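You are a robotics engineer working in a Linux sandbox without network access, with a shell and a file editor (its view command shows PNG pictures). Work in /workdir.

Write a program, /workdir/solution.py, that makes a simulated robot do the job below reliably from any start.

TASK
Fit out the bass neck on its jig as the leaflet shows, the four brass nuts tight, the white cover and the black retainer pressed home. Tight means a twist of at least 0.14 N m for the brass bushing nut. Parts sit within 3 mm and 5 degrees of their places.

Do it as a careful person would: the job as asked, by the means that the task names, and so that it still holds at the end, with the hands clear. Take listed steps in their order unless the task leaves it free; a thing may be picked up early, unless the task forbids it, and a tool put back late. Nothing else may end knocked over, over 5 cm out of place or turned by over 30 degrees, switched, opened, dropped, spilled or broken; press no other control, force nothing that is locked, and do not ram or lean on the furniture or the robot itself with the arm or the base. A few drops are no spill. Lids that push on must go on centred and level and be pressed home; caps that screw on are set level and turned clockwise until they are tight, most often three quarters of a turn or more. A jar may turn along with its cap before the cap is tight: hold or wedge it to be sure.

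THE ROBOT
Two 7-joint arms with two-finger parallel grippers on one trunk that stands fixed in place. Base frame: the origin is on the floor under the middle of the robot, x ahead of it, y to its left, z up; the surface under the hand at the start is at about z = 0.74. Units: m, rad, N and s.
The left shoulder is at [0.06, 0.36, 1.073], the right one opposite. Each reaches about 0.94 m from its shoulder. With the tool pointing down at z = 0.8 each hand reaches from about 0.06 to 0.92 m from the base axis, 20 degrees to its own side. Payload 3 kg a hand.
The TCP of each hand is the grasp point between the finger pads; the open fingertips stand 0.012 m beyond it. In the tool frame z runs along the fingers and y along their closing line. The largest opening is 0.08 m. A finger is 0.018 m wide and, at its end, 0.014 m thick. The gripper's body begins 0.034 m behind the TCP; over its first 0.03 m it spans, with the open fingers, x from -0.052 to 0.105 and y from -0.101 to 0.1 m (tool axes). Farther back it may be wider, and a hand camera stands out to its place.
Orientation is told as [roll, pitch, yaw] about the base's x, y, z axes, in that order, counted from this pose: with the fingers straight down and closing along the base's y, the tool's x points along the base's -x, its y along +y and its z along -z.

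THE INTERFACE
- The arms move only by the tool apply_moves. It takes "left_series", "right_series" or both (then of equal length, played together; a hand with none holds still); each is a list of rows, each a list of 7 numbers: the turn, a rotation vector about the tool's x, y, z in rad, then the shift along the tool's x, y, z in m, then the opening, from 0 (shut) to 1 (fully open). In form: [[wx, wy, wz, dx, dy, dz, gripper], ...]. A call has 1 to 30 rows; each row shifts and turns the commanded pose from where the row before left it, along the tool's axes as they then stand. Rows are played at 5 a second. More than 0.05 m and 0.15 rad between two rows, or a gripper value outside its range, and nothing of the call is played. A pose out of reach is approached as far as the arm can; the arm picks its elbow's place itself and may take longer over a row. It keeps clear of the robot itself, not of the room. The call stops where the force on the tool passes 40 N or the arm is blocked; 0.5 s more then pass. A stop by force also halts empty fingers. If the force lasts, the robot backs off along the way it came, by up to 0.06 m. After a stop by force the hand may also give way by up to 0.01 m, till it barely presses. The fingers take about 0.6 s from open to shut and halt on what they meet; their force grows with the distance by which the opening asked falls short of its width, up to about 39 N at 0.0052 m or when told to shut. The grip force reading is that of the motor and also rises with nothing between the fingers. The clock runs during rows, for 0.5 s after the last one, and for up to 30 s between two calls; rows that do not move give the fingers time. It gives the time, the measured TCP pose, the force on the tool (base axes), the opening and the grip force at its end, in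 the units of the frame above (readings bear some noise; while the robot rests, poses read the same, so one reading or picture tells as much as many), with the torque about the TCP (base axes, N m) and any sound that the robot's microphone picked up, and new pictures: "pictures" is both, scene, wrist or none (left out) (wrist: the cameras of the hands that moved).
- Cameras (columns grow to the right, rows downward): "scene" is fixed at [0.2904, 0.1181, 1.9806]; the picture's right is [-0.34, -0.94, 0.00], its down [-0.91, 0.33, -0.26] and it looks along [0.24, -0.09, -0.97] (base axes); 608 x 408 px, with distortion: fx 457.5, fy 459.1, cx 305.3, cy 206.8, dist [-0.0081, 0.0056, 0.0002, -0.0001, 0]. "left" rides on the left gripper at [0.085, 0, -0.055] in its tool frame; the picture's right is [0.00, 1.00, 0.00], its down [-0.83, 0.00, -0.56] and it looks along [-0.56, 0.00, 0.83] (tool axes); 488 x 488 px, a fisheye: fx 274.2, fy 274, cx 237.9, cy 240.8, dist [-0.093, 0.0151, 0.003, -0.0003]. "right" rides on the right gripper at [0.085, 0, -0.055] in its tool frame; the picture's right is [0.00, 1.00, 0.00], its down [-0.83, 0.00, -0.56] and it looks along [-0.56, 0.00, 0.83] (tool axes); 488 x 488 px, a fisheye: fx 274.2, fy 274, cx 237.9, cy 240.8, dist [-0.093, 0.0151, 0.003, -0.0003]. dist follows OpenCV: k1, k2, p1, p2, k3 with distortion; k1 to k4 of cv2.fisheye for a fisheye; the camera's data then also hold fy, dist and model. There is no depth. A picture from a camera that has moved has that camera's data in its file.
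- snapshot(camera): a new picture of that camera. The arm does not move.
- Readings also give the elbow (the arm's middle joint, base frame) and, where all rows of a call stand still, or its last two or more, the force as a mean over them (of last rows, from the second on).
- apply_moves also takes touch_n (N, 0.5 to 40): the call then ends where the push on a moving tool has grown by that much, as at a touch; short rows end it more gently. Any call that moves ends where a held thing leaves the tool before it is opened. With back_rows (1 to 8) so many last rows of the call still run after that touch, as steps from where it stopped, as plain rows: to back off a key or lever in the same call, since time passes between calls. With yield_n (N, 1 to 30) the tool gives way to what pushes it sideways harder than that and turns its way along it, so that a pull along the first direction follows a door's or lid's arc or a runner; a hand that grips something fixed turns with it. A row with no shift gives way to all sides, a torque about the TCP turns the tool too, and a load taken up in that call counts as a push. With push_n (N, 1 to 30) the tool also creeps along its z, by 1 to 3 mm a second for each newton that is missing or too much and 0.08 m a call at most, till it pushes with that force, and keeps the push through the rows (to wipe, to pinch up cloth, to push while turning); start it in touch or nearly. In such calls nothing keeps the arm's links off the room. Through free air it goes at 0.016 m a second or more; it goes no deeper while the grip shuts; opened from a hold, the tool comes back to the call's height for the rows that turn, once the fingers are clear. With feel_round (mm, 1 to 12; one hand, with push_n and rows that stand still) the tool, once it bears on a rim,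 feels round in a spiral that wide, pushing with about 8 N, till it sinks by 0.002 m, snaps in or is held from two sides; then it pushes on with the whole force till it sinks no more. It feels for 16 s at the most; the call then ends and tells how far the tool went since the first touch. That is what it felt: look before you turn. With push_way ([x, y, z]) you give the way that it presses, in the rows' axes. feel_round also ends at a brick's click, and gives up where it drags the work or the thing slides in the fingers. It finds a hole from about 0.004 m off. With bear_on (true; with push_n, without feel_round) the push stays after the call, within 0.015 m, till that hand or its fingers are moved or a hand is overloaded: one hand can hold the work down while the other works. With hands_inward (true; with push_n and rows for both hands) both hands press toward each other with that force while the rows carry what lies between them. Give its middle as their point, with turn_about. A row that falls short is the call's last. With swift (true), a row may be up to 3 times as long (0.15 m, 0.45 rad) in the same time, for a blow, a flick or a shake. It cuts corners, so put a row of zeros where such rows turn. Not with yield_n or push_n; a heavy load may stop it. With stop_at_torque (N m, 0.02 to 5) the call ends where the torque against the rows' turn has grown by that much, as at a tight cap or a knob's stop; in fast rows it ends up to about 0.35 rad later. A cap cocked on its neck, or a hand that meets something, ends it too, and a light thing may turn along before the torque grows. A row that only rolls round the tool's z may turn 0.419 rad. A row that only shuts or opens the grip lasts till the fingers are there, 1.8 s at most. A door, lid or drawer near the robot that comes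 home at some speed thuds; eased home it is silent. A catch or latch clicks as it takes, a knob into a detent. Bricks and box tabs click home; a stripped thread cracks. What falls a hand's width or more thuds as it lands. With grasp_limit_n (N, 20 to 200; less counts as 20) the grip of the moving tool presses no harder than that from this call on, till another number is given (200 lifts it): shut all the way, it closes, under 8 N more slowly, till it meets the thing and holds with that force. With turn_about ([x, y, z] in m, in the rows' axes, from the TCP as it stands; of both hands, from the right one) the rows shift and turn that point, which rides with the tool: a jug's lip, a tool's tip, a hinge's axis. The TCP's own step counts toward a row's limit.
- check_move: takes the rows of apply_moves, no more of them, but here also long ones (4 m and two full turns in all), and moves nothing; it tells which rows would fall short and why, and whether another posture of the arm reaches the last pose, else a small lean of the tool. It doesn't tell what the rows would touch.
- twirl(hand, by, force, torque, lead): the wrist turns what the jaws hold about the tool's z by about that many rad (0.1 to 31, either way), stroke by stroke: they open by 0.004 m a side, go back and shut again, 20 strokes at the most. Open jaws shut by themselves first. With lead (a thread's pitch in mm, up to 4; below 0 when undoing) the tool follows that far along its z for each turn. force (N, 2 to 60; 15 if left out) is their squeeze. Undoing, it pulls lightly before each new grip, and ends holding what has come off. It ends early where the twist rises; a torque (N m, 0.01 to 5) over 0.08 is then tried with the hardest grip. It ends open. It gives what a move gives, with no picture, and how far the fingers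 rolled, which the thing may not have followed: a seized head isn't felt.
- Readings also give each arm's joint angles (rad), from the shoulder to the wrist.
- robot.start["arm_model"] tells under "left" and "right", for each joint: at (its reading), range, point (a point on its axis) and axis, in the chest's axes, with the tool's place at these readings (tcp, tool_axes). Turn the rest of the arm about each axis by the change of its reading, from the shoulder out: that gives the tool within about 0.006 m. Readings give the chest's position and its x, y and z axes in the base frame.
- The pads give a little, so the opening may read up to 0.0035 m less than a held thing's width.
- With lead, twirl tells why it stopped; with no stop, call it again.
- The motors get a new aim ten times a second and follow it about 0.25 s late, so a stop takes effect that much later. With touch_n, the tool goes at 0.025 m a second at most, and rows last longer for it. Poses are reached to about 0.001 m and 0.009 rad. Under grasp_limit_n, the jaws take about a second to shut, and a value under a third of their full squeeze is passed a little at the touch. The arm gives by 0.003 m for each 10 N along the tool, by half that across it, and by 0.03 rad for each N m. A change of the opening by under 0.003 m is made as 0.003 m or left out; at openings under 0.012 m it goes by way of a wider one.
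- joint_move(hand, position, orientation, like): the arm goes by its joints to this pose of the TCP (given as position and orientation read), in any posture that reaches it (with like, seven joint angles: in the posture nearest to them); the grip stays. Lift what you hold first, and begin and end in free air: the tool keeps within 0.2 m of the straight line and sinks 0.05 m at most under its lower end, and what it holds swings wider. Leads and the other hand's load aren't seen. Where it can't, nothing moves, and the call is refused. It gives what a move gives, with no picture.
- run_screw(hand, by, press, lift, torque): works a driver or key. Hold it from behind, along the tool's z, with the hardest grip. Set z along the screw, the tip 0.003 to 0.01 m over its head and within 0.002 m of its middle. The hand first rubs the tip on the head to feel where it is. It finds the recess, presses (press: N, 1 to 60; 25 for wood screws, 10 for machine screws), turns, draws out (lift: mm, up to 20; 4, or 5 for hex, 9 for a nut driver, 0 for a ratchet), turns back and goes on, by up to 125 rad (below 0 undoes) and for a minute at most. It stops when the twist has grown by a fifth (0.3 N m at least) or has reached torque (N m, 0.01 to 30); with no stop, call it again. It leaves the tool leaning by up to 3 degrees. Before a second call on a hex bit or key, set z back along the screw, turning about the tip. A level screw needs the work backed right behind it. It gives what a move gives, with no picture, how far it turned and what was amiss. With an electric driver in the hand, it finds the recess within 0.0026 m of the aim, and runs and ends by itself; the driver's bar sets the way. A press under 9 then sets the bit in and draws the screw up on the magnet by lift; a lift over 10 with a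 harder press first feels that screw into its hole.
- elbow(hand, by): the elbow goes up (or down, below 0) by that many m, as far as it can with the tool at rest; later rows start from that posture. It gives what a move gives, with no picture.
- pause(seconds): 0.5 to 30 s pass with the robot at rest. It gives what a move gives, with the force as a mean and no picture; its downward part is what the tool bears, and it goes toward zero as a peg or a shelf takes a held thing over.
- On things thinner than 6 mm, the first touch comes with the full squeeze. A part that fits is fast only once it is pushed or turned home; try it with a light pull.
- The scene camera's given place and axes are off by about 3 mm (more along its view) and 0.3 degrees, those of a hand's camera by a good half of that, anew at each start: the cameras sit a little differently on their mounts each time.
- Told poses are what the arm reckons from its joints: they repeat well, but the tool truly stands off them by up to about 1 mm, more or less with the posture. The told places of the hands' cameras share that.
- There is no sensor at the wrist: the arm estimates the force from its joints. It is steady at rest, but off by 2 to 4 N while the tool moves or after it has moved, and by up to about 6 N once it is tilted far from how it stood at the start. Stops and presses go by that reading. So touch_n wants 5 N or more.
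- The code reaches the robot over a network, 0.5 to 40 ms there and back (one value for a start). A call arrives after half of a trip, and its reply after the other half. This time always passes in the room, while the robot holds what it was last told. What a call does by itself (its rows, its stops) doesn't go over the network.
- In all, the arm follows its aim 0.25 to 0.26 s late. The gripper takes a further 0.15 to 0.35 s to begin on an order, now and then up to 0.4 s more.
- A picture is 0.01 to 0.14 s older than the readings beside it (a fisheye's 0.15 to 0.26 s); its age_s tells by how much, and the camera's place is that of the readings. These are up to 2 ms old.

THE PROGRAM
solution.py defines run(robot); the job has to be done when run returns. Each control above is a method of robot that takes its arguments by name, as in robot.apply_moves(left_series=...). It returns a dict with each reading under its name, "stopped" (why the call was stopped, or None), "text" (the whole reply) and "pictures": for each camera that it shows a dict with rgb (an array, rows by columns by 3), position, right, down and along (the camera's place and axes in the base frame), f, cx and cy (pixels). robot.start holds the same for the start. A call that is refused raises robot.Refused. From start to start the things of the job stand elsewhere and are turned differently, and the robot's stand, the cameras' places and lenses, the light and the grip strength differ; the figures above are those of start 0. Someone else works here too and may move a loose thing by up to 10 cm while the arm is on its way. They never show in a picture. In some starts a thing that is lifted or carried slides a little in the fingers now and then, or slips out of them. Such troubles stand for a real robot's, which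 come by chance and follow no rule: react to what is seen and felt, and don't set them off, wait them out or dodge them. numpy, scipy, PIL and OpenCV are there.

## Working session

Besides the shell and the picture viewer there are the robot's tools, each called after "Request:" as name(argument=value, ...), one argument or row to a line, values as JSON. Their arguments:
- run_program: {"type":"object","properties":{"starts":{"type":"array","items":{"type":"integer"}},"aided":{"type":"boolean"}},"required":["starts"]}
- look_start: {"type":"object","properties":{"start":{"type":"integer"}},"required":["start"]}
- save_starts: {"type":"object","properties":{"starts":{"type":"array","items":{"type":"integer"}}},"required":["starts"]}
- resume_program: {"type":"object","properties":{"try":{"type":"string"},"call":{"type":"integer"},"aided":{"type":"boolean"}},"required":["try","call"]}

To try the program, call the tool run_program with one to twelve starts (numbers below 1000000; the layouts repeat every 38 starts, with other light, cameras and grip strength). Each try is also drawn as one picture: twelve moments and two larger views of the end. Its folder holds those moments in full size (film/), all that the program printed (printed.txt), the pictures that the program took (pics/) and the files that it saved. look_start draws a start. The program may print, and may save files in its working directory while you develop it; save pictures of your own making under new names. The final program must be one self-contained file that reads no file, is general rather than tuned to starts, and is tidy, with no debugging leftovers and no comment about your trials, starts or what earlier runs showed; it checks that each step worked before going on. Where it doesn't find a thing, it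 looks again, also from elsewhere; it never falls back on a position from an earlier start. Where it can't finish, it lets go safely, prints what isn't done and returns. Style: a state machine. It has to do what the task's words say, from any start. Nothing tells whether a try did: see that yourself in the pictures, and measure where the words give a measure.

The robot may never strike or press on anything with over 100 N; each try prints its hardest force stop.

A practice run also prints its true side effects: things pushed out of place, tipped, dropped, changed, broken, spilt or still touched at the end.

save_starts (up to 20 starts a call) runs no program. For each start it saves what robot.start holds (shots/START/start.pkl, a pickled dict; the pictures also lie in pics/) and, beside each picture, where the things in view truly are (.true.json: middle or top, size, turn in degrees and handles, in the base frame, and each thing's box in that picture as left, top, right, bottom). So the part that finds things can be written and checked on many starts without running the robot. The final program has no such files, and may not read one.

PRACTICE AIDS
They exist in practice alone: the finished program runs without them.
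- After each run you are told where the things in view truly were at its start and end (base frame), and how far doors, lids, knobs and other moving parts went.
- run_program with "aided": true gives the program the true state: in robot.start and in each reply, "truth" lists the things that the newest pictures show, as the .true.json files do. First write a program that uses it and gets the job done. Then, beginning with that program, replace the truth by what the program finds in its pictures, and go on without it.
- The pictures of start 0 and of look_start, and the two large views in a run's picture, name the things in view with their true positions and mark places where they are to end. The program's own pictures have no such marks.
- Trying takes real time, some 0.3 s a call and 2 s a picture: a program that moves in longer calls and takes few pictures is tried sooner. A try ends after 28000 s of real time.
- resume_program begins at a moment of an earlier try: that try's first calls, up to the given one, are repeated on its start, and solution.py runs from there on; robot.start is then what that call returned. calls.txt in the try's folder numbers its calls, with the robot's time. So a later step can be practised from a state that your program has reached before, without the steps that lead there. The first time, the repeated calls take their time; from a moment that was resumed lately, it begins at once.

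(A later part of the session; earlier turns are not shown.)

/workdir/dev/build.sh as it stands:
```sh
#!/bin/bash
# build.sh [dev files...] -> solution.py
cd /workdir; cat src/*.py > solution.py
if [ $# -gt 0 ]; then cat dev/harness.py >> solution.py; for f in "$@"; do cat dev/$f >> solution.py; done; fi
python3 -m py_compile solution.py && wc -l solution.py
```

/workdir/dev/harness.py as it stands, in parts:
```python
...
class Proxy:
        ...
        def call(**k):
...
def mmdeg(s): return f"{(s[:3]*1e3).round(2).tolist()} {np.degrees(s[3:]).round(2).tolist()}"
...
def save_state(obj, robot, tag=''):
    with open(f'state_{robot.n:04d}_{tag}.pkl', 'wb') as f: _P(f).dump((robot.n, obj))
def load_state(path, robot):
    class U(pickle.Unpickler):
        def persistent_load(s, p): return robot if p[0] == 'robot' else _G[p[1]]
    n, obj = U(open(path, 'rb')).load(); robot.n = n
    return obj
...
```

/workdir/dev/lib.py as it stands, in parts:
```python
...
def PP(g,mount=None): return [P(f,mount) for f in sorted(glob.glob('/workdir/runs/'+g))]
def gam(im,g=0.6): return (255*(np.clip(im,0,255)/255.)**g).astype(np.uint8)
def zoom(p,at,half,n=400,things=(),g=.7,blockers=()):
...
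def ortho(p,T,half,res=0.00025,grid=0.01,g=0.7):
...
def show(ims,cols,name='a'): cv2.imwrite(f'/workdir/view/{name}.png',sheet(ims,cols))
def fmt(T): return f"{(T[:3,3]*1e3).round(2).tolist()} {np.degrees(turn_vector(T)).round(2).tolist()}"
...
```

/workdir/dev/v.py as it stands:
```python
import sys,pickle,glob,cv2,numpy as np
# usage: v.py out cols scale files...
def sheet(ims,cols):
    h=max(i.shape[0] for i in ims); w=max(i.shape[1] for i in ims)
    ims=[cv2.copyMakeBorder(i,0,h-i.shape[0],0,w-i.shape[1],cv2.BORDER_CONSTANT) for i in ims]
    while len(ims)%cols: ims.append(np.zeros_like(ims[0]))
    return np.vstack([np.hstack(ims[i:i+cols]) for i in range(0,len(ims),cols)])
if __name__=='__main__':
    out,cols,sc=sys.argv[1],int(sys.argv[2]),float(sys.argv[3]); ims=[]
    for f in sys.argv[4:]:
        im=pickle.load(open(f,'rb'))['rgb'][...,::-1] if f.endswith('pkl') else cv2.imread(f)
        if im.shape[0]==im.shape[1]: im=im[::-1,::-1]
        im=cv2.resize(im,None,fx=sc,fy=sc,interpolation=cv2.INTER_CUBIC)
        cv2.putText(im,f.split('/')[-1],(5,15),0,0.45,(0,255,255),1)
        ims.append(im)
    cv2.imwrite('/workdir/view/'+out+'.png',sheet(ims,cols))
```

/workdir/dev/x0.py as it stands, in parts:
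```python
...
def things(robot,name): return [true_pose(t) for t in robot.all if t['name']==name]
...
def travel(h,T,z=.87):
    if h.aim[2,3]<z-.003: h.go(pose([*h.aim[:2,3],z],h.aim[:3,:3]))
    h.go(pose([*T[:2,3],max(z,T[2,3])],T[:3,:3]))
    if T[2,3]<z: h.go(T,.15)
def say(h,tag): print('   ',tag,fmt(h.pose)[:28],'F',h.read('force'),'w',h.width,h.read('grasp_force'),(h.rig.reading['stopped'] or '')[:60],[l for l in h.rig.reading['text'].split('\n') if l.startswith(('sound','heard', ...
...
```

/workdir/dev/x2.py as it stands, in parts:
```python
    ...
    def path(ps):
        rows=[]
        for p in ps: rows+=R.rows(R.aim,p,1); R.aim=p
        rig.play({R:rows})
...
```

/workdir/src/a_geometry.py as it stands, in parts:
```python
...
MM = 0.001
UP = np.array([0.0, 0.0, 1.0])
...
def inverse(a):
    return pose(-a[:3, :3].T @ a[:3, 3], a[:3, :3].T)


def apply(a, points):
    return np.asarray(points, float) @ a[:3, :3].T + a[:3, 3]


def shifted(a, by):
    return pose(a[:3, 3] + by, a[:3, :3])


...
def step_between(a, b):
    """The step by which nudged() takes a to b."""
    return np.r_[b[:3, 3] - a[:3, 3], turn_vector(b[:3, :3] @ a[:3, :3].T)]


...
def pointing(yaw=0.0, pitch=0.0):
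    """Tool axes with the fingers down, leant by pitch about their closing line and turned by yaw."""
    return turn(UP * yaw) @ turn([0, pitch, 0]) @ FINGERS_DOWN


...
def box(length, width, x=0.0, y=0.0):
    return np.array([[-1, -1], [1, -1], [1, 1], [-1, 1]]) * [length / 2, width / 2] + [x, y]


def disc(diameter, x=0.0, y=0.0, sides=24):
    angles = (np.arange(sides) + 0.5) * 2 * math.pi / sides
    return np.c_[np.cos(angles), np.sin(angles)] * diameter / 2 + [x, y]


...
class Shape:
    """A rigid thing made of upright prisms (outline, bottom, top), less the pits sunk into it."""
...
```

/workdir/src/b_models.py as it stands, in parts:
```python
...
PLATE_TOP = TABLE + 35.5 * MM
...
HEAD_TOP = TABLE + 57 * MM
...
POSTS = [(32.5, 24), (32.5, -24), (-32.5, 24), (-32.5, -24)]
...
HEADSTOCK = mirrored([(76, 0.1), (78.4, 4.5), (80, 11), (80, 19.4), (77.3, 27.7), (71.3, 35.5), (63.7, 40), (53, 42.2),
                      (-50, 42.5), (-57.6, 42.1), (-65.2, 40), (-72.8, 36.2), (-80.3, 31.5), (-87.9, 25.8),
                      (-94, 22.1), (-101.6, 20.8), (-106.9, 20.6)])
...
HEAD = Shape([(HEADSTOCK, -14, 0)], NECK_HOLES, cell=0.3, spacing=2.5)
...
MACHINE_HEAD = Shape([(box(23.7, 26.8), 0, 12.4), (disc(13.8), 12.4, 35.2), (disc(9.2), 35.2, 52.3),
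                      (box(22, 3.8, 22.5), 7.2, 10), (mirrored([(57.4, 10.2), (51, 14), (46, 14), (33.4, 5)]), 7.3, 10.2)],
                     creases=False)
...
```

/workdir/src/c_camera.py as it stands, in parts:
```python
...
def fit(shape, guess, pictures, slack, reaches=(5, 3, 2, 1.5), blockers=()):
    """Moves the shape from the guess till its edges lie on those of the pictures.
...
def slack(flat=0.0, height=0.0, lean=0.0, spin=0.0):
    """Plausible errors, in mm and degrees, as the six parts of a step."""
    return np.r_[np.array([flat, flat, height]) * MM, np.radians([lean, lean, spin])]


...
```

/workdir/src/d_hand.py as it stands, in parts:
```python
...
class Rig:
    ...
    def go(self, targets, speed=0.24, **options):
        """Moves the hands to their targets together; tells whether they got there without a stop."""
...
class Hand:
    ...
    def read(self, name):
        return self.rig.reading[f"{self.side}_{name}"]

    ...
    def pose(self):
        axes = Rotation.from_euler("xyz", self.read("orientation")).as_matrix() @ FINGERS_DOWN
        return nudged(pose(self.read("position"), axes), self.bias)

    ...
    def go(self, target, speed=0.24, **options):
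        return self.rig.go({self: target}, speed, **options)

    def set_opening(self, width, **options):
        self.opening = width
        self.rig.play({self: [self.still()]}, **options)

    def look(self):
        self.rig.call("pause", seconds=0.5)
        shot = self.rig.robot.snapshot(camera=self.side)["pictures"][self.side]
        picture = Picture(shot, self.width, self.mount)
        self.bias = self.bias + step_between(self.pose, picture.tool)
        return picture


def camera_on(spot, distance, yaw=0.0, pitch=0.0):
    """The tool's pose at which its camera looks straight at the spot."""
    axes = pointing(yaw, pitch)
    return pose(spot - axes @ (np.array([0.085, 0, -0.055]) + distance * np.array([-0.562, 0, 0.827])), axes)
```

Request:
run_program(
  starts=[5,7,4],
  aided=true,
)

```text
start 5: the program ran to its end; ended at 160 s after 136 calls; force stops 0; side effects: none; picture: runs/012_start5/film.png
truly, at the start (base frame, m): machine head middle [0.322, -0.201, 0.767], turned -168.0 degrees; machine head middle [0.339, -0.314, 0.767], turned -174.0 degrees; machine head middle [0.418, -0.264, 0.767], turned -33.0 degrees; machine head middle [0.376, -0.17, 0.767], turned -173.0 degrees; bass neck middle [0.385, 0.314, 0.753], turned -93.0 degrees; headstock washer middle [0.525, -0.077, 0.757], turned -90.0 degrees; headstock washer middle [0.525, -0.129, 0.757], turned -90.0 degrees; headstock washer middle [0.525, -0.181, 0.757], turned -90.0 degrees; headstock washer middle [0.525, -0.233, 0.757], turned -90.0 degrees; bone string nut middle [0.616, -0.047, 0.754], turned -71.0 degrees; brass bushing nut middle [0.48, 0.152, 0.744], turned -113.0 degrees; brass bushing nut middle [0.458, -0.127, 0.744], turned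 162.0 degrees; brass bushing nut middle [0.505, -0.383, 0.744], turned 30.0 degrees; brass bushing nut middle [0.657, -0.302, 0.744], turned -6.0 degrees; truss rod cover middle [0.538, -0.02, 0.745], turned 26.0 degrees; round string retainer middle [0.446, -0.197, 0.75], turned -77.0 degrees
truly, at the end (base frame, m): machine head middle [0.612, 0.04, 0.797], turned -90.0 degrees; machine head middle [0.518, 0.04, 0.797], turned 90.0 degrees; machine head middle [0.612, 0.105, 0.797], turned -90.0 degrees; machine head middle [0.519, 0.105, 0.797], turned 90.0 degrees; bass neck middle [0.385, 0.314, 0.753], turned -93.0 degrees; headstock washer middle [0.525, -0.077, 0.757], turned -90.0 degrees; headstock washer middle [0.525, -0.129, 0.757], turned -90.0 degrees; headstock washer middle [0.525, -0.181, 0.757], turned -90.0 degrees; headstock washer middle [0.525, -0.233, 0.757], turned -90.0 degrees; bone string nut middle [0.616, -0.047, 0.754], turned -71.0 degrees; brass bushing nut middle [0.48, 0.152, 0.744], turned -113.0 degrees; brass bushing nut middle [0.458, -0.127, 0.744], turned 162.0 degrees; brass bushing nut middle [0.505, -0.383, 0.744], turned 30.0 degrees; brass bushing nut middle [0.657, -0.302, 0.744], turned -6.0 degrees; truss rod cover middle [0.538, -0.02, 0.745], turned 26.0 degrees; round string retainer middle [0.446, -0.197, 0.75], turned -77.0 degrees
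left plate [565.01, 72.62, 775.5] [0.0, 0.0, -89.88] mount [-0.21, 0.82, -0.76] [-0.16, 0.03, -0.03]
right plate [566.24, 72.5, 775.5] [-0.0, -0.0, -90.01] mount [-0.7, 0.67, -0.95] [-0.04, -0.01, 0.05]
MH [1.31, -0.08, 0.0] [-0.0, -0.0, 1.02] 0.58 rel yaw 90
   land 1 [0.13, 0.18, 0.35] [-0.1, -0.15, 0.33]
   in hand [-0.22, -0.39, -0.38] [0.0, 0.0, 0.13] 0.59
   down False [0.19, 0.93, 0.05] [-0.1, -0.1, 0.44]
   placed [-0.03, 0.05, 0.0] [0.0, -0.0, 0.44] 0.55
MH [0.92, -0.0, 0.0] [-0.0, 0.0, 0.19] 0.6 rel yaw -180
   land 3 [0.22, 0.39, 0.14] [0.01, -0.03, 0.13]
   in hand [-0.36, -0.23, -0.09] [0.0, 0.0, -1.21] 0.51
   down False [0.24, 0.04, 4.54] [-0.1, -0.03, 0.13]
   feel [0.03, -0.47, 0.44] [0.46, -0.61, -0.95] t: 111.9
   placed [0.22, -0.58, 0.0] [-0.0, 0.0, 0.27] 0.52
MH [1.02, 0.6, 0.0] [0.0, -0.0, 0.09] 0.55 rel yaw 0
   land 0 [0.05, -0.04, -0.08] [-0.01, -0.08, 0.05]
   in hand [0.01, 0.06, -0.29] [-0.0, 0.0, 0.14] 0.52
   down False [0.09, 0.15, 0.22] [-0.01, -0.08, 0.05]
   placed [0.13, 0.45, 0.0] [0.0, -0.0, -0.1] 0.54
MH [0.73, 0.24, 0.0] [-0.0, -0.0, 0.37] 0.65 rel yaw -180
   land 0 [-0.23, 0.11, -0.58] [0.26, 0.05, -0.16]
   in hand [-0.65, 0.39, -0.09] [-0.0, 0.0, -1.08] 0.54
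   down False [-0.06, 0.53, -0.18] [0.26, 0.05, -0.16]
   placed [0.4, 0.17, 0.0] [0.0, -0.0, 0.46] 0.56

start 7: the program ran to its end; ended at 170 s after 140 calls; force stops 0; side effects: none; picture: runs/012_start7/film.png
truly, at the start (base frame, m): machine head middle [0.455, -0.222, 0.767], turned 21.0 degrees; machine head middle [0.392, -0.187, 0.767], turned 174.0 degrees; machine head middle [0.391, -0.36, 0.767], turned 26.0 degrees; machine head middle [0.48, -0.367, 0.767], turned -118.0 degrees; bass neck middle [0.46, 0.326, 0.753], turned -96.0 degrees; headstock washer middle [0.58, -0.193, 0.757], turned -85.0 degrees; headstock washer middle [0.585, -0.245, 0.757], turned -85.0 degrees; headstock washer middle [0.589, -0.297, 0.757], turned -85.0 degrees; headstock washer middle [0.593, -0.349, 0.757], turned -85.0 degrees; bone string nut middle [0.818, -0.229, 0.746], turned 142.0 degrees; brass bushing nut middle [0.516, -0.146, 0.744], turned 110.0 degrees; brass bushing nut middle [0.464, -0.088, 0.744], turned -147.0 degrees; brass bushing nut middle [0.438, -0.292, 0.744], turned -27.0 degrees; brass bushing nut middle [0.611, -0.473, 0.744], turned 171.0 degrees; truss rod cover middle [0.535, -0.091, 0.745], turned -73.0 degrees; round string retainer middle [0.525, -0.446, 0.75], turned -63.0 degrees
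truly, at the end (base frame, m): machine head middle [0.491, -0.31, 0.772], turned 13.0 degrees; machine head middle [0.568, -0.06, 0.797], turned 90.0 degrees; machine head middle [0.661, 0.005, 0.797], turned -90.0 degrees; machine head middle [0.568, 0.005, 0.797], turned 90.0 degrees; bass neck middle [0.46, 0.326, 0.753], turned -96.0 degrees; headstock washer middle [0.58, -0.193, 0.757], turned -85.0 degrees; headstock washer middle [0.585, -0.245, 0.757], turned -85.0 degrees; headstock washer middle [0.589, -0.297, 0.757], turned -85.0 degrees; headstock washer middle [0.593, -0.349, 0.757], turned -85.0 degrees; bone string nut middle [0.818, -0.229, 0.746], turned 142.0 degrees; brass bushing nut middle [0.516, -0.146, 0.744], turned 110.0 degrees; brass bushing nut middle [0.464, -0.088, 0.744], turned -147.0 degrees; brass bushing nut middle [0.438, -0.292, 0.744], turned -27.0 degrees; brass bushing nut middle [0.611, -0.473, 0.744], turned 171.0 degrees; truss rod cover middle [0.535, -0.091, 0.745], turned -73.0 degrees; round string retainer middle [0.525, -0.446, 0.75], turned -63.0 degrees
left plate [614.91, -27.17, 775.5] [0.0, 0.0, -89.85] mount [0.01, 1.0, -2.58] [0.01, 0.08, 0.03]
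right plate [614.25, -26.67, 775.5] [0.0, 0.0, -89.92] mount [-0.53, -0.01, 4.54] [-0.05, 0.07, -0.07]
MH [-0.95, 0.85, 0.0] [0.0, 0.0, 0.34] 0.54 rel yaw 0
   land 0 [-0.35, -0.25, -0.44] [0.03, 0.03, 0.14]
   in hand [-0.15, 0.31, 0.03] [0.0, -0.0, 0.35] 0.25
   down True [-0.86, -0.24, -4.64] [0.03, 0.03, 0.14]
   placed [0.93, -0.25, 0.0] [-0.0, -0.0, 0.29] 0.25
MH [-0.72, 0.23, 0.0] [-0.0, 0.0, 0.1] 0.59 rel yaw -180
   land 1 [-0.41, -0.22, -0.15] [0.08, 0.1, 0.05]
   in hand [-0.15, 0.39, -0.22] [-0.0, 0.0, -0.43] 0.47
   down False [0.34, -0.08, 0.25] [0.08, 0.1, 0.05]
   placed [-0.15, 0.01, 0.0] [0.0, -0.0, -0.04] 0.5
MH [-0.8, 0.41, 0.0] [0.0, 0.0, 0.18] 0.54 rel yaw 0
   land 1 [0.11, 0.0, -0.11] [-0.02, 0.01, 0.04]
   in hand [0.27, 0.65, -0.3] [-0.0, 0.0, 0.05] 0.47
   down False [0.01, 0.09, 0.19] [-0.02, 0.01, 0.04]
   placed [0.31, 0.44, 0.0] [0.0, -0.0, -0.03] 0.54
MH [-0.21, 0.37, 0.0] [-0.0, -0.0, 0.01] 0.53 rel yaw 0
   land 3 [-0.05, -0.23, 0.22] [0.29, 0.14, 0.09]
   in hand [-1.08, -0.22, -0.03] [-0.0, 0.0, 0.68] 0.45
   down False [0.18, -0.15, 5.72] [0.29, 0.14, 0.09]
   feel [-0.93, -0.72, 0.32] [0.34, 0.54, 3.53] t: 162.3
   placed [-1.18, -0.35, 0.0] [-0.0, 0.0, 0.47] 0.44

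start 4: the program ran to its end; ended at 164 s after 139 calls; force stops 0; side effects: none; picture: runs/012_start4/film.png
truly, at the start (base frame, m): machine head middle [0.393, -0.156, 0.767], turned -45.0 degrees; machine head middle [0.458, -0.235, 0.767], turned -107.0 degrees; machine head middle [0.48, -0.296, 0.767], turned -85.0 degrees; machine head middle [0.419, -0.444, 0.767], turned -118.0 degrees; bass neck middle [0.439, 0.282, 0.753], turned -88.0 degrees; headstock washer middle [0.575, -0.177, 0.757], turned -90.0 degrees; headstock washer middle [0.575, -0.229, 0.757], turned -90.0 degrees; headstock washer middle [0.575, -0.281, 0.757], turned -90.0 degrees; headstock washer middle [0.575, -0.333, 0.757], turned -90.0 degrees; bone string nut middle [0.408, -0.318, 0.746], turned -158.0 degrees; brass bushing nut middle [0.545, -0.047, 0.744], turned 114.0 degrees; brass bushing nut middle [0.602, -0.38, 0.744], turned -12.0 degrees; brass bushing nut middle [0.692, -0.013, 0.744], turned 148.0 degrees; brass bushing nut middle [0.484, -0.17, 0.744], turned -21.0 degrees; truss rod cover middle [0.658, -0.408, 0.745], turned -118.0 degrees; round string retainer middle [0.708, -0.478, 0.75], turned -104.0 degrees
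truly, at the end (base frame, m): machine head middle [0.662, -0.06, 0.797], turned -90.0 degrees; machine head middle [0.568, -0.059, 0.797], turned 89.0 degrees; machine head middle [0.662, 0.005, 0.797], turned -90.0 degrees; machine head middle [0.569, 0.005, 0.797], turned 90.0 degrees; bass neck middle [0.439, 0.282, 0.753], turned -88.0 degrees; headstock washer middle [0.575, -0.177, 0.757], turned -90.0 degrees; headstock washer middle [0.575, -0.229, 0.757], turned -90.0 degrees; headstock washer middle [0.575, -0.281, 0.757], turned -90.0 degrees; headstock washer middle [0.575, -0.333, 0.757], turned -90.0 degrees; bone string nut middle [0.408, -0.318, 0.746], turned -158.0 degrees; brass bushing nut middle [0.545, -0.047, 0.744], turned 114.0 degrees; brass bushing nut middle [0.602, -0.38, 0.744], turned -12.0 degrees; brass bushing nut middle [0.692, -0.013, 0.744], turned 148.0 degrees; brass bushing nut middle [0.484, -0.17, 0.744], turned -21.0 degrees; truss rod cover middle [0.658, -0.408, 0.745], turned -118.0 degrees; round string retainer middle [0.708, -0.478, 0.75], turned -104.0 degrees
left plate [615.54, -26.65, 775.5] [-0.0, -0.0, -90.16] mount [-0.11, 1.39, 1.02] [-0.03, 0.05, 0.02]
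right plate [615.98, -26.87, 775.5] [-0.0, -0.0, -90.21] mount [1.69, 0.38, -2.26] [-0.02, 0.02, -0.05]
MH [1.64, 0.78, 0.0] [0.0, -0.0, 0.7] 0.49 rel yaw 90
   land 3 [-0.2, 0.18, -0.04] [-0.16, 0.03, 0.21]
   in hand [-0.69, -0.34, -0.29] [0.0, 0.0, 0.27] 0.63
   down False [0.08, -0.3, 0.46] [-0.16, 0.03, 0.21]
   placed [0.21, 0.65, 0.0] [-0.0, -0.0, 0.08] 0.51
MH [0.8, 0.09, -0.0] [0.0, 0.0, -0.49] 0.55 rel yaw -180
   land 0 [-0.01, -0.13, -1.03] [0.27, 0.02, 0.04]
   in hand [-0.63, 0.42, -0.12] [-0.0, 0.0, 0.22] 0.54
   down False [-0.12, 0.2, 0.17] [0.27, 0.02, 0.1]
   placed [0.01, 0.03, 0.0] [-0.0, -0.0, -1.27] 0.52
MH [0.99, 0.9, 0.0] [0.0, -0.0, -0.49] 0.54 rel yaw 90
   land 0 [0.13, -0.02, 0.24] [-0.04, -0.01, -0.34]
   in hand [-0.12, -0.19, -0.48] [0.0, 0.0, -0.31] 0.62
   down False [0.53, -0.34, 0.24] [-0.04, -0.01, -0.34]
   placed [0.87, 0.32, 0.0] [0.0, -0.0, -0.03] 0.57
MH [1.15, 0.5, 0.0] [-0.0, -0.0, -0.1] 0.57 rel yaw 0
   land 2 [0.29, -0.16, 0.28] [-0.03, -0.22, -0.24]
   in hand [-1.05, 0.29, -0.08] [-0.0, -0.0, 1.42] 0.59
   down False [0.1, 0.32, -0.12] [-0.03, -0.22, -0.12]
   placed [-0.46, -0.03, 0.0] [0.0, 0.0, -0.11] 0.52
```

```bash
cd /workdir && sed -n 44,60p runs/012_start7/log.txt | sed 's/orientation=.*force=\[/F=[/' | cut -c1-400; grep feel_round runs/012_start7/log.txt | cut -c1-900;  cd dev; python3 - <<'E'
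from lib import *
V=PP('012_start7/p*.pkl')
for t in V[-1].truth:
    if 'mach' in t['name']: print(t)
print([v.name[-15:] for v in V])
show([gam(v.rgb[::-1,::-1,::-1],.8) for v in V if v.name[-14:-10] in ('0044','0064','0063','0065','0062','0047')],3)
E
```

```text
44 t=62.9 apply_moves {'right_series': '4 rows sum [0.0, 0.0, 0.0, -0.0011, 0.0006, 0.061] g=0.500'} -> stop=None position=[0.4621, -0.2424, 0.7682] F=[-0.6, 1.0, -0.5] torque=[-0.09, 0.15, -0.11] width=0.04 grasp_force=0.0 :: 
45 t=63.9 pause {'seconds': 0.5} -> stop=None position=[0.4622, -0.2422, 0.7686] F=[-0.4, 1.0, -0.6] torque=[-0.08, 0.16, -0.13] width=0.04 grasp_force=0.0 :: 
46 t=63.9 snapshot {'camera': 'right'} -> stop=None  :: taken
47 t=65.0 apply_moves {'right_series': '1 rows sum [0.0, 0.0, 0.0, 0.0, 0.0, 0.0] g=0.000'} -> stop=None position=[0.4622, -0.2422, 0.7686] F=[-0.3, 0.9, -0.5] torque=[-0.06, 0.18, -0.13] width=0.0131 grasp_force=43.9 :: 
48 t=66.1 apply_moves {'right_series': '3 rows sum [0.0, 0.0, 0.0, 0.0, 0.0, -0.101] g=0.000'} -> stop=stopped in row 3 (right hand): the held thing left the tool; the commanded pose is now the measured one position=[0.462, -0.242, 0.8696] F=[1.0, 1.2, -1.0] torque=[-0.04, 0.15, -0.26] width=0.0 grasp_force=34.3 :: stopped in row 3 (right hand): the held thing left the tool; the commanded pose is 
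49 t=69.5 apply_moves {'right_series': '14 rows sum [0.0053, 0.0059, 1.9397, -0.2109, -0.0499, -0.0001] g=0.000'} -> stop=None position=[0.6389, -0.0585, 0.8694] F=[-0.3, 0.2, -1.1] torque=[-0.09, 0.17, -0.03] width=0.0 grasp_force=33.9 :: 
50 t=70.6 apply_moves {'right_series': '3 rows sum [0.0, 0.0, 0.0, 0.0002, 0.0001, 0.0631] g=0.000'} -> stop=None position=[0.6387, -0.0587, 0.8073] F=[0.2, 1.2, -0.8] torque=[0.01, 0.28, -0.1] width=0.0 grasp_force=34.1 :: 
51 t=71.3 apply_moves {'right_series': '1 rows sum [0.0, 0.0, 0.0, 0.0, 0.0, 0.0] g=0.000'} -> stop=None position=[0.6385, -0.0587, 0.8071] F=[0.4, 1.1, -1.2] torque=[0.01, 0.31, -0.09] width=0.0 grasp_force=34.2 :: 
52 t=72.3 pause {'seconds': 0.5} -> stop=None position=[0.6386, -0.0587, 0.8072] F=[0.2, 0.8, -1.0] torque=[0.04, 0.29, -0.1] width=0.0 grasp_force=34.3 :: 
53 t=72.3 snapshot {'camera': 'right'} -> stop=None  :: taken
54 t=73.6 apply_moves {'right_series': '4 rows sum [0.0, 0.0, 0.0, 0.0, 0.0, 0.013] g=0.000', 'touch_n': 7} -> stop=None position=[0.6381, -0.0587, 0.794] F=[-0.8, 1.1, 0.8] torque=[-0.08, 0.12, -0.05] width=0.0 grasp_force=33.8 :: 
55 t=74.7 apply_moves {'right_series': '1 rows sum [0.0, 0.0, 0.0, 0.0, 0.0, 0.0] g=0.300'} -> stop=None position=[0.6383, -0.0587, 0.7943] F=[-0.9, 1.4, 0.5] torque=[-0.11, 0.09, -0.02] width=0.024 grasp_force=0.0 :: 
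56 t=75.8 apply_moves {'right_series': '3 rows sum [0.0, 0.0, 0.0, -0.0002, -0.0001, -0.06] g=0.300'} -> stop=None position=[0.6389, -0.0586, 0.854] F=[0.2, 1.1, -1.0] torque=[-0.17, 0.24, 0.03] width=0.024 grasp_force=0.1 :: 
57 t=76.8 pause {'seconds': 0.5} -> stop=None position=[0.639, -0.0586, 0.8542] F=[0.2, 1.1, -0.8] torque=[-0.16, 0.25, 0.01] width=0.024 grasp_force=0.0 :: 
58 t=76.8 snapshot {'camera': 'right'} -> stop=None  :: taken
59 t=78.1 apply_moves {'right_series': '1 rows sum [0.0, 0.0, 0.0, -0.0001, -0.0, -0.0161] g=0.500'} -> stop=None position=[0.6385, -0.0586, 0.8706] F=[-0.6, 1.0, -1.1] torque=[-0.08, 0.13, -0.11] width=0.04 grasp_force=0.1 :: 
60 t=80.9 apply_moves {'right_series': '11 rows sum [-0.0039, 0.0021, -1.4707, 0.2347, 0.0619, -0.0004] g=0.500'} -> stop=None position=[0.3948, -0.1647, 0.8712] F=[0.4, 1.4, -1.1] torque=[-0.12, 0.23, -0.12] width=0.04 grasp_force=0.1 :: 
135 t=162.3 apply_moves {'right_series': '3 rows sum [0.0, 0.0, 0.0, 0.0, 0.0, 0.0] g=0.000', 'push_n': 8, 'feel_round': 3} -> stop=stopped in row 3 (right hand): it sank and bears again, or is held from two sides; the commanded pose is now the measured one position=[0.5899, 0.0058, 0.8048] orientation=[0.017, -0.014, -3.077] force=[-0.5, 1.2, 0.2] torque=[-0.08, 0.1, 0.03] width=0.0128 grasp_force=43.8 :: the right tool went since the first touch: [-0.0009, -0.0007, -0.0055] | stopped in row 3 (right hand): it sank and bears again, or is held from two sides; the commanded pose is now the measured one
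{'name': 'machine head', 'centre': [0.491, -0.31, 0.772], 'size': [0.029, 0.07, 0.054], 'yaw': 13.0, 'tilt': 101, 'foot_top_z': [0.732, 0.812]}
{'name': 'machine head', 'centre': [0.568, -0.06, 0.797], 'size': [0.029, 0.07, 0.054], 'yaw': 90.0, 'tilt': 0, 'foot_top_z': [0.77, 0.824]}
{'name': 'machine head', 'centre': [0.661, 0.005, 0.797], 'size': [0.029, 0.07, 0.054], 'yaw': -90.0, 'tilt': 0, 'foot_top_z': [0.77, 0.824]}
{'name': 'machine head', 'centre': [0.568, 0.005, 0.797], 'size': [0.029, 0.07, 0.054], 'yaw': 90.0, 'tilt': 0, 'foot_top_z': [0.77, 0.824]}
['p0003_right.pkl', '/p0005_left.pkl', '/p0009_left.pkl', '/p0012_left.pkl', '/p0015_left.pkl', '/p0018_left.pkl', '/p0021_left.pkl', 'p0026_right.pkl', 'p0029_right.pkl', 'p0032_right.pkl', 'p0035_right.pkl', 'p0038_right.pkl', 'p0043_right.pkl', 'p0046_right.pkl', 'p0053_right.pkl', 'p0058_right.pkl', 'p0063_right.pkl', 'p0066_right.pkl', 'p0073_right.pkl', 'p0077_right.pkl', 'p0082_right.pkl', 'p0087_right.pkl', 'p0090_right.pkl', 'p0097_right.pkl', 'p0101_right.pkl', 'p0106_right.pkl', 'p0111_right.pkl', 'p0114_right.pkl', 'p0121_right.pkl', 'p0125_right.pkl', 'p0129_right.pkl', 'p0133_right.pkl', 'p0139_right.pkl']
```

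View /workdir/runs/012_start7/film.png

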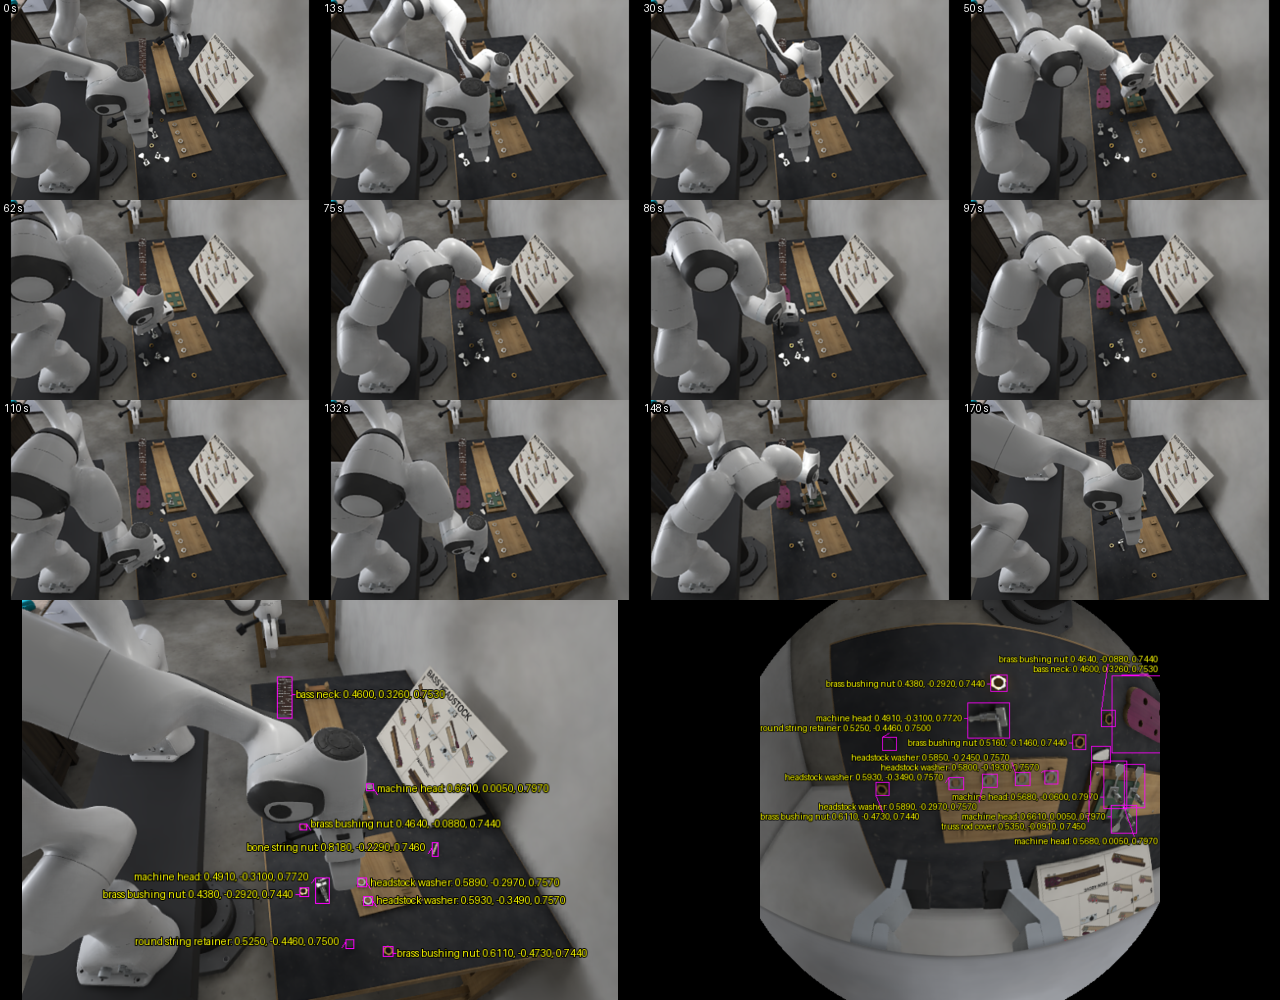

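```bash
cd /workdir && cat >> dev/harness.py <<'E'
def find_state(robot):
    import glob
    for f in sorted(glob.glob('/workdir/runs/*/state_*.pkl'), key=os.path.getmtime, reverse=True):
        m = f[:-4] + '.key'
        if os.path.exists(m) and open(m).read() == state_key(robot.start): print('resumed from', f); return load_state(f, robot)
def state_key(r): return json.dumps([r.get('t'), r.get('right_position'), r.get('left_position')])
def checkpoint(obj, rig, tag):
    r = rig.call('pause', seconds=0.5); save_state(obj, rig.robot, tag)
    open(f'state_{rig.robot.n:04d}_{tag}.key', 'w').write(state_key(r))
E
cat > dev/x3.py <<'E'
def run(robot):
    robot=Proxy(robot); print({k:robot.start.get(k) for k in('t','right_position')}, os.getcwd())
    st=5 if robot.start['t']<162 else 4
    rig,G,robot.all=load_state(__import__('glob').glob(f'/workdir/runs/012_start{st}/state*pkl')[0],robot); R,L=rig.right,rig.left
    N=things(robot,'bass neck')[0]
    R.opening=.08
    travel(R,camera_on(N[:3,3],.16,0,.3),.9); f=fit(HEAD,N,[R.look()],slack(3,0,0,1)); print('neck',mmdeg(step_between(N,f.place)),f[1:3]); N=f.place
    R.go(pose([.5,-.25,.95],pointing()))
    grasp=pose([-.3,0,.006],pointing(0)); L.opening=.07
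    travel(L,shifted(N@grasp,UP*.05)); L.go(N@grasp,.08); p=L.look(); say(L,'at grasp'); print(L.read('torque'))
    L.set_opening(0); say(L,'closed'); held=inverse(p.tool)@N
    L.go(shifted(L.aim,UP*.015),.03); rig.call('pause',seconds=.5); say(L,'lifted'); print(L.read('torque'))
    goal=G@pose([0,0,HEAD_TOP-PLATE_TOP])
    L.go(shifted(L.aim,UP*.08),.08); say(L,'up')
    L.go(shifted(goal@inverse(held),UP*.052),.1); say(L,'over')
    R.go(camera_on(G[:3,3]+UP*.05,.17,0.5,0.2))
    def measure(tag,sl=slack(3,3,1,.7)):
        nonlocal held
        t=L.look().tool; p=R.look(); f=fit(HEAD,t@held,[p],sl,(9,6,4,3,2,1.5)); print(tag,'seen-exp',mmdeg(step_between(t@held,f.place)),'seen-goal',mmdeg(step_between(goal,f.place)),round(f.support,2)); held=inverse(t)@f.place
    measure('a')
    L.go(shifted(goal@inverse(held),UP*.046),.05); measure('b')
    for z in (.034,.022,.016,.008,.001):
        T=shifted(goal@inverse(held),UP*z)
        if z<.03: T=shifted(L.aim,UP*(z-zl))
        zl=z; L.go(T,.02); measure(f'z{z}'); say(L,'');print(L.read('torque'))
    L.set_opening(.07); measure('released'); L.go(shifted(L.aim,UP*.08)); 
    for spot in ([-.6,0,.02],[-.11,0,.025]):
      for yaw,pitch in ((0,.5),(-1.57,0.2),(0,-.1),(1.2,.2)):
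        travel(L,camera_on(apply(G,spot),.14,yaw,pitch),.9); L.look()
      R.go(pose([.5,-.3,.95],pointing()))
    travel(L,pose([.45,.5,1.0],pointing()))
    checkpoint((rig,G,robot.all),rig,'neck')
E
dev/build.sh x0.py x3.py
```

```text
630 solution.py
```

Request:
resume_program(
  try="012_start5",
  call=136,
  aided=true,
)

```text
start 5: the program ran to its end; ended at 265 s after 101 calls; force stops 0; side effects: none; picture: runs/013_start5/film.png
truly, at the start (base frame, m): machine head middle [0.322, -0.201, 0.767], turned -168.0 degrees; machine head middle [0.339, -0.314, 0.767], turned -174.0 degrees; machine head middle [0.418, -0.264, 0.767], turned -33.0 degrees; machine head middle [0.376, -0.17, 0.767], turned -173.0 degrees; bass neck middle [0.385, 0.314, 0.753], turned -93.0 degrees; headstock washer middle [0.525, -0.077, 0.757], turned -90.0 degrees; headstock washer middle [0.525, -0.129, 0.757], turned -90.0 degrees; headstock washer middle [0.525, -0.181, 0.757], turned -90.0 degrees; headstock washer middle [0.525, -0.233, 0.757], turned -90.0 degrees; bone string nut middle [0.616, -0.047, 0.754], turned -71.0 degrees; brass bushing nut middle [0.48, 0.152, 0.744], turned -113.0 degrees; brass bushing nut middle [0.458, -0.127, 0.744], turned 162.0 degrees; brass bushing nut middle [0.505, -0.383, 0.744], turned 30.0 degrees; brass bushing nut middle [0.657, -0.302, 0.744], turned -6.0 degrees; truss rod cover middle [0.538, -0.02, 0.745], turned 26.0 degrees; round string retainer middle [0.446, -0.197, 0.75], turned -77.0 degrees
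truly, at the end (base frame, m): machine head middle [0.612, 0.04, 0.797], turned -90.0 degrees; machine head middle [0.519, 0.04, 0.797], turned 90.0 degrees; machine head middle [0.612, 0.105, 0.797], turned -90.0 degrees; machine head middle [0.519, 0.105, 0.797], turned 90.0 degrees; bass neck middle [0.566, 0.366, 0.797], turned -90.0 degrees; headstock washer middle [0.525, -0.077, 0.757], turned -90.0 degrees; headstock washer middle [0.525, -0.129, 0.757], turned -90.0 degrees; headstock washer middle [0.525, -0.181, 0.757], turned -90.0 degrees; headstock washer middle [0.525, -0.233, 0.757], turned -90.0 degrees; bone string nut middle [0.616, -0.047, 0.754], turned -71.0 degrees; brass bushing nut middle [0.48, 0.152, 0.744], turned -113.0 degrees; brass bushing nut middle [0.458, -0.127, 0.744], turned 162.0 degrees; brass bushing nut middle [0.505, -0.383, 0.744], turned 30.0 degrees; brass bushing nut middle [0.657, -0.302, 0.744], turned -6.0 degrees; truss rod cover middle [0.538, -0.02, 0.745], turned 26.0 degrees; round string retainer middle [0.446, -0.197, 0.75], turned -77.0 degrees
{'t': 160.5, 'right_position': [0.4993, -0.3494, 1.0015]} /workdir/runs/013_start5
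neck [2.56, -0.72, 0.0] [-0.0, 0.0, 0.06] (0.7182565210065525, 404)
    at grasp [387.29, 320.18, 759.87] [-1 F [-0.9, -1.8, 0.0] w 0.0701 0.1  []
[0.03, -0.11, 0.04]
    closed [387.49, 320.18, 759.87] [13 F [-2.1, -0.6, 1.1] w 0.0478 27.2  []
    lifted [387.59, 320.08, 775.87] [13 F [-0.3, 0.2, -6.4] w 0.0478 27.3  []
[-0.18, -0.03, 0.01]
    up [386.79, 321.28, 854.87] [13 F [0.1, -0.3, -6.7] w 0.0478 27.1  []
    over [565.29, 373.48, 854.87] [-1 F [-1.2, -2.4, -6.1] w 0.0478 27.2  []
a seen-exp [0.15, -0.04, 2.56] [-0.77, -0.01, -0.28] seen-goal [-0.33, 0.45, 54.88] [-0.77, -0.17, -0.34] 0.71
b seen-exp [0.11, 0.09, 0.67] [-0.17, 0.1, -0.02] seen-goal [1.14, 1.17, 47.46] [-0.18, 0.02, 0.14] 0.72
z0.034 seen-exp [0.17, 0.04, 0.2] [-0.09, 0.33, -0.0] seen-goal [0.77, 0.63, 34.15] [0.02, -0.05, 0.11] 0.75
     [564.09, 373.31, 839.04] [-1 F [1.5, -0.1, -3.9] w 0.0478 27.1  []
[-0.14, 0.17, 0.04]
z0.022 seen-exp [-0.02, -0.18, 0.75] [-0.12, 0.23, -0.04] seen-goal [0.45, 0.53, 23.24] [-0.12, 0.17, 0.07] 0.72
     [563.8, 373.39, 827.18] [-12 F [-0.5, -1.8, -6.1] w 0.0478 27.1  []
[0.07, -0.18, -0.01]
z0.016 seen-exp [0.1, -0.03, 0.56] [-0.17, 0.19, -0.02] seen-goal [0.42, 0.34, 17.05] [-0.25, 0.36, 0.04] 0.68
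     [563.68, 373.22, 820.72] [-1 F [0.0, 0.3, -5.3] w 0.0478 26.8  []
[-0.14, 0.05, 0.03]
z0.008 seen-exp [-0.24, 0.03, -0.04] [-0.11, 0.11, -0.02] seen-goal [0.2, 0.15, 9.19] [-0.39, 0.48, 0.03] 0.62
     [563.58, 373.0, 812.76] [-12 F [0.0, -0.3, -5.8] w 0.0478 27.4  []
[-0.13, -0.06, 0.0]
z0.001 seen-exp [0.25, 0.14, 0.6] [-0.22, 0.65, 0.03] seen-goal [0.36, 0.0, 3.48] [-0.6, 1.11, 0.04] 0.67
     [563.68, 372.71, 806.54] [-1 F [-0.4, -0.5, -5.2] w 0.0478 26.8  []
[-0.1, -0.11, 0.08]
released seen-exp [0.36, -0.45, -1.15] [-0.1, 0.22, -0.34] seen-goal [0.98, 0.13, 2.04] [-0.71, 1.36, -0.29] 0.64
```

```bash
cd /workdir/dev; python3 - <<'E'
from lib import *
V=PP('013_start5/p*.pkl'); print([v.name[-15:] for v in V]); print([t for t in V[-1].truth if 'neck' in t['name']])
show([gam(v.rgb[::-1,::-1,::-1],.7) for v in [V[-9],V[-8],V[-6],V[-4],V[-3],V[-2]]],3)
E
```

```text
['p0140_right.pkl', '/p0146_left.pkl', '/p0154_left.pkl', 'p0156_right.pkl', '/p0159_left.pkl', 'p0161_right.pkl', '/p0164_left.pkl', 'p0166_right.pkl', '/p0169_left.pkl', 'p0171_right.pkl', '/p0174_left.pkl', 'p0176_right.pkl', '/p0179_left.pkl', 'p0181_right.pkl', '/p0184_left.pkl', 'p0186_right.pkl', '/p0189_left.pkl', 'p0191_right.pkl', '/p0197_left.pkl', '/p0202_left.pkl', '/p0207_left.pkl', '/p0212_left.pkl', '/p0218_left.pkl', '/p0223_left.pkl', '/p0228_left.pkl', '/p0233_left.pkl']
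[{'name': 'bass neck', 'centre': [0.566, 0.366, 0.797], 'size': [0.747, 0.083, 0.026], 'yaw': -90.0, 'tilt': 0, 'foot_top_z': [0.784, 0.81]}]
```

View /workdir/view/a.png

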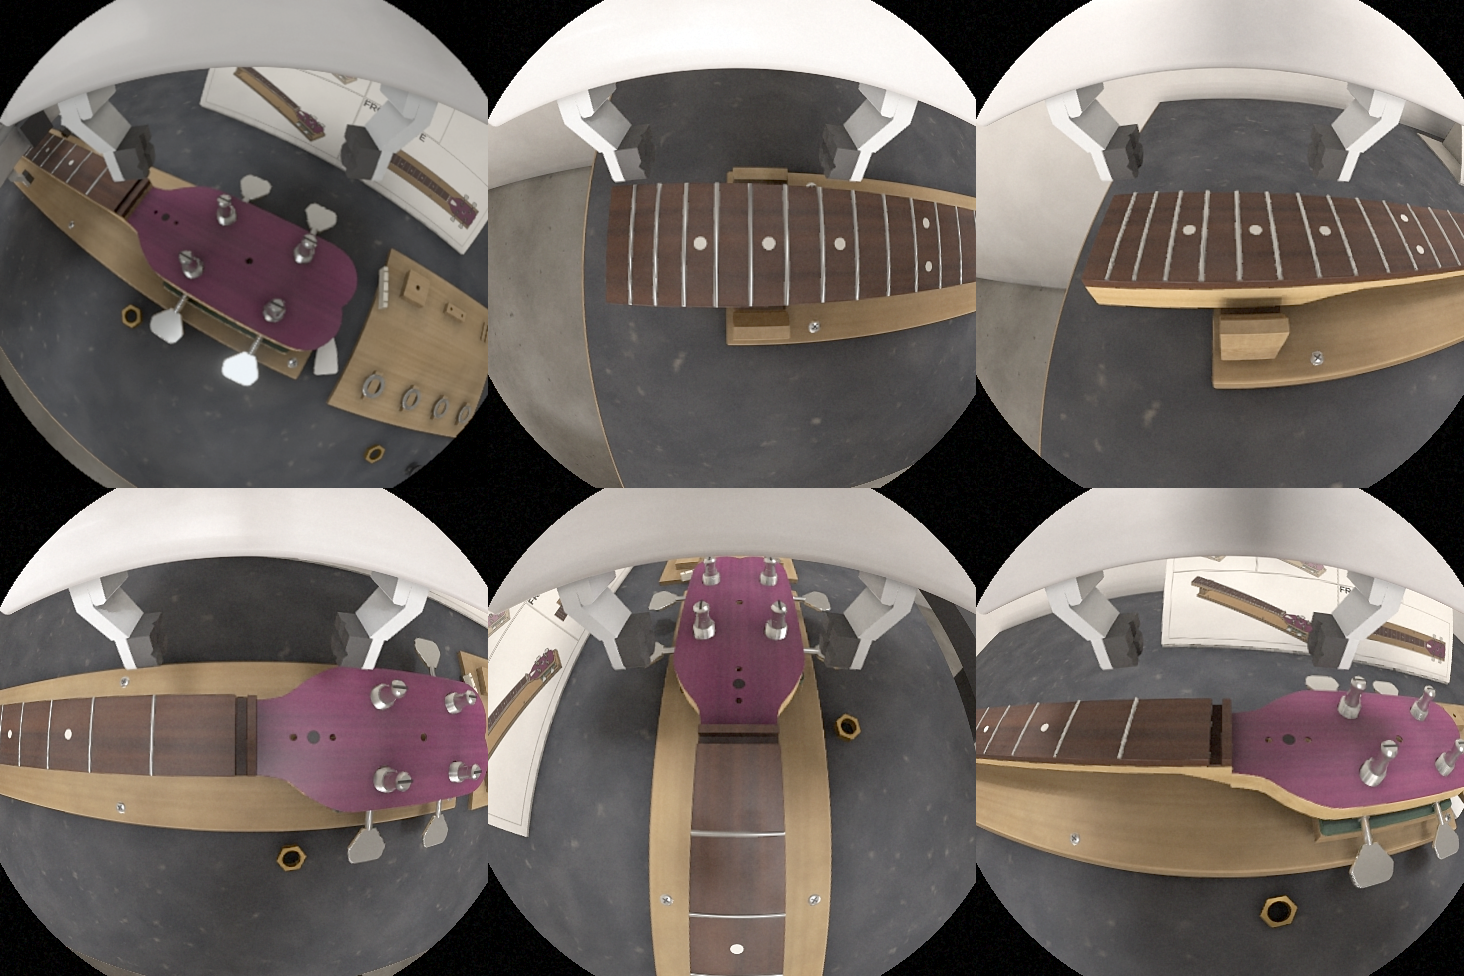

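```bash
cd /workdir/dev; cat > m7.py <<'E'
from lib import *
V=PP('013_start5/p*.pkl'); vs=V[-4:]
G=pose([.56501,.07262,.7755],yaw=np.radians(-89.88))
N=G@pose([0,0,.0225])
posts=[(MACHINE_HEAD,G@pose([x*MM,y*MM,-.0055],yaw=math.copysign(np.pi/2,y))) for x,y in POSTS]
def neck(p):
    fb=np.array([[p['c'],p['w']],[-250,p['w2']],[-250,-p['w2']],[p['c'],-p['w']]])
    return Shape([(HEADSTOCK[:-1][1:] if 0 else HEADSTOCK,-14,0),(fb,0,p['h'])],[(box(p['b']-p['a'],p['sw'],(p['a']+p['b'])/2),p['f'],p['h']),(disc(p['dr'],p['xr'],sides=12),-8,0),(disc(p['dp'],p['x1'],sides=12),-8,0),(disc(p['dp'],p['x2'],sides=12),-8,0),(disc(p['dt'],p['xt'],sides=12),-.5,0)],cell=.25,spacing=1.5)
par=dict(c=-106.5,w=21,w2=23.3,h=11.5,a=-116,b=-110,sw=41,f=5,dr=5.2,xr=0,dp=3.4,x1=-87.3,x2=-65.3,dt=7,xt=-76.5)
f=fit(HEAD,N,vs,slack(2,1,0,.5),blockers=posts); print(fmt(inverse(G)@f.place),f.support); N=f.place
show([ortho(v,N@pose([-.1,0,.0115]),(.036,.028),.0001,.005) for v in vs[:2]]+[zoom(v,apply(N,[-.11,0,.008]),.027,560) for v in vs[2:]],2)
pickle.dump((N,par),open('/tmp/n.pkl','wb'))
E
python3 m7.py
```

```text
[0.27, 1.46, 22.69] [0.0, -0.0, -0.12] 0.7006259733415161
```

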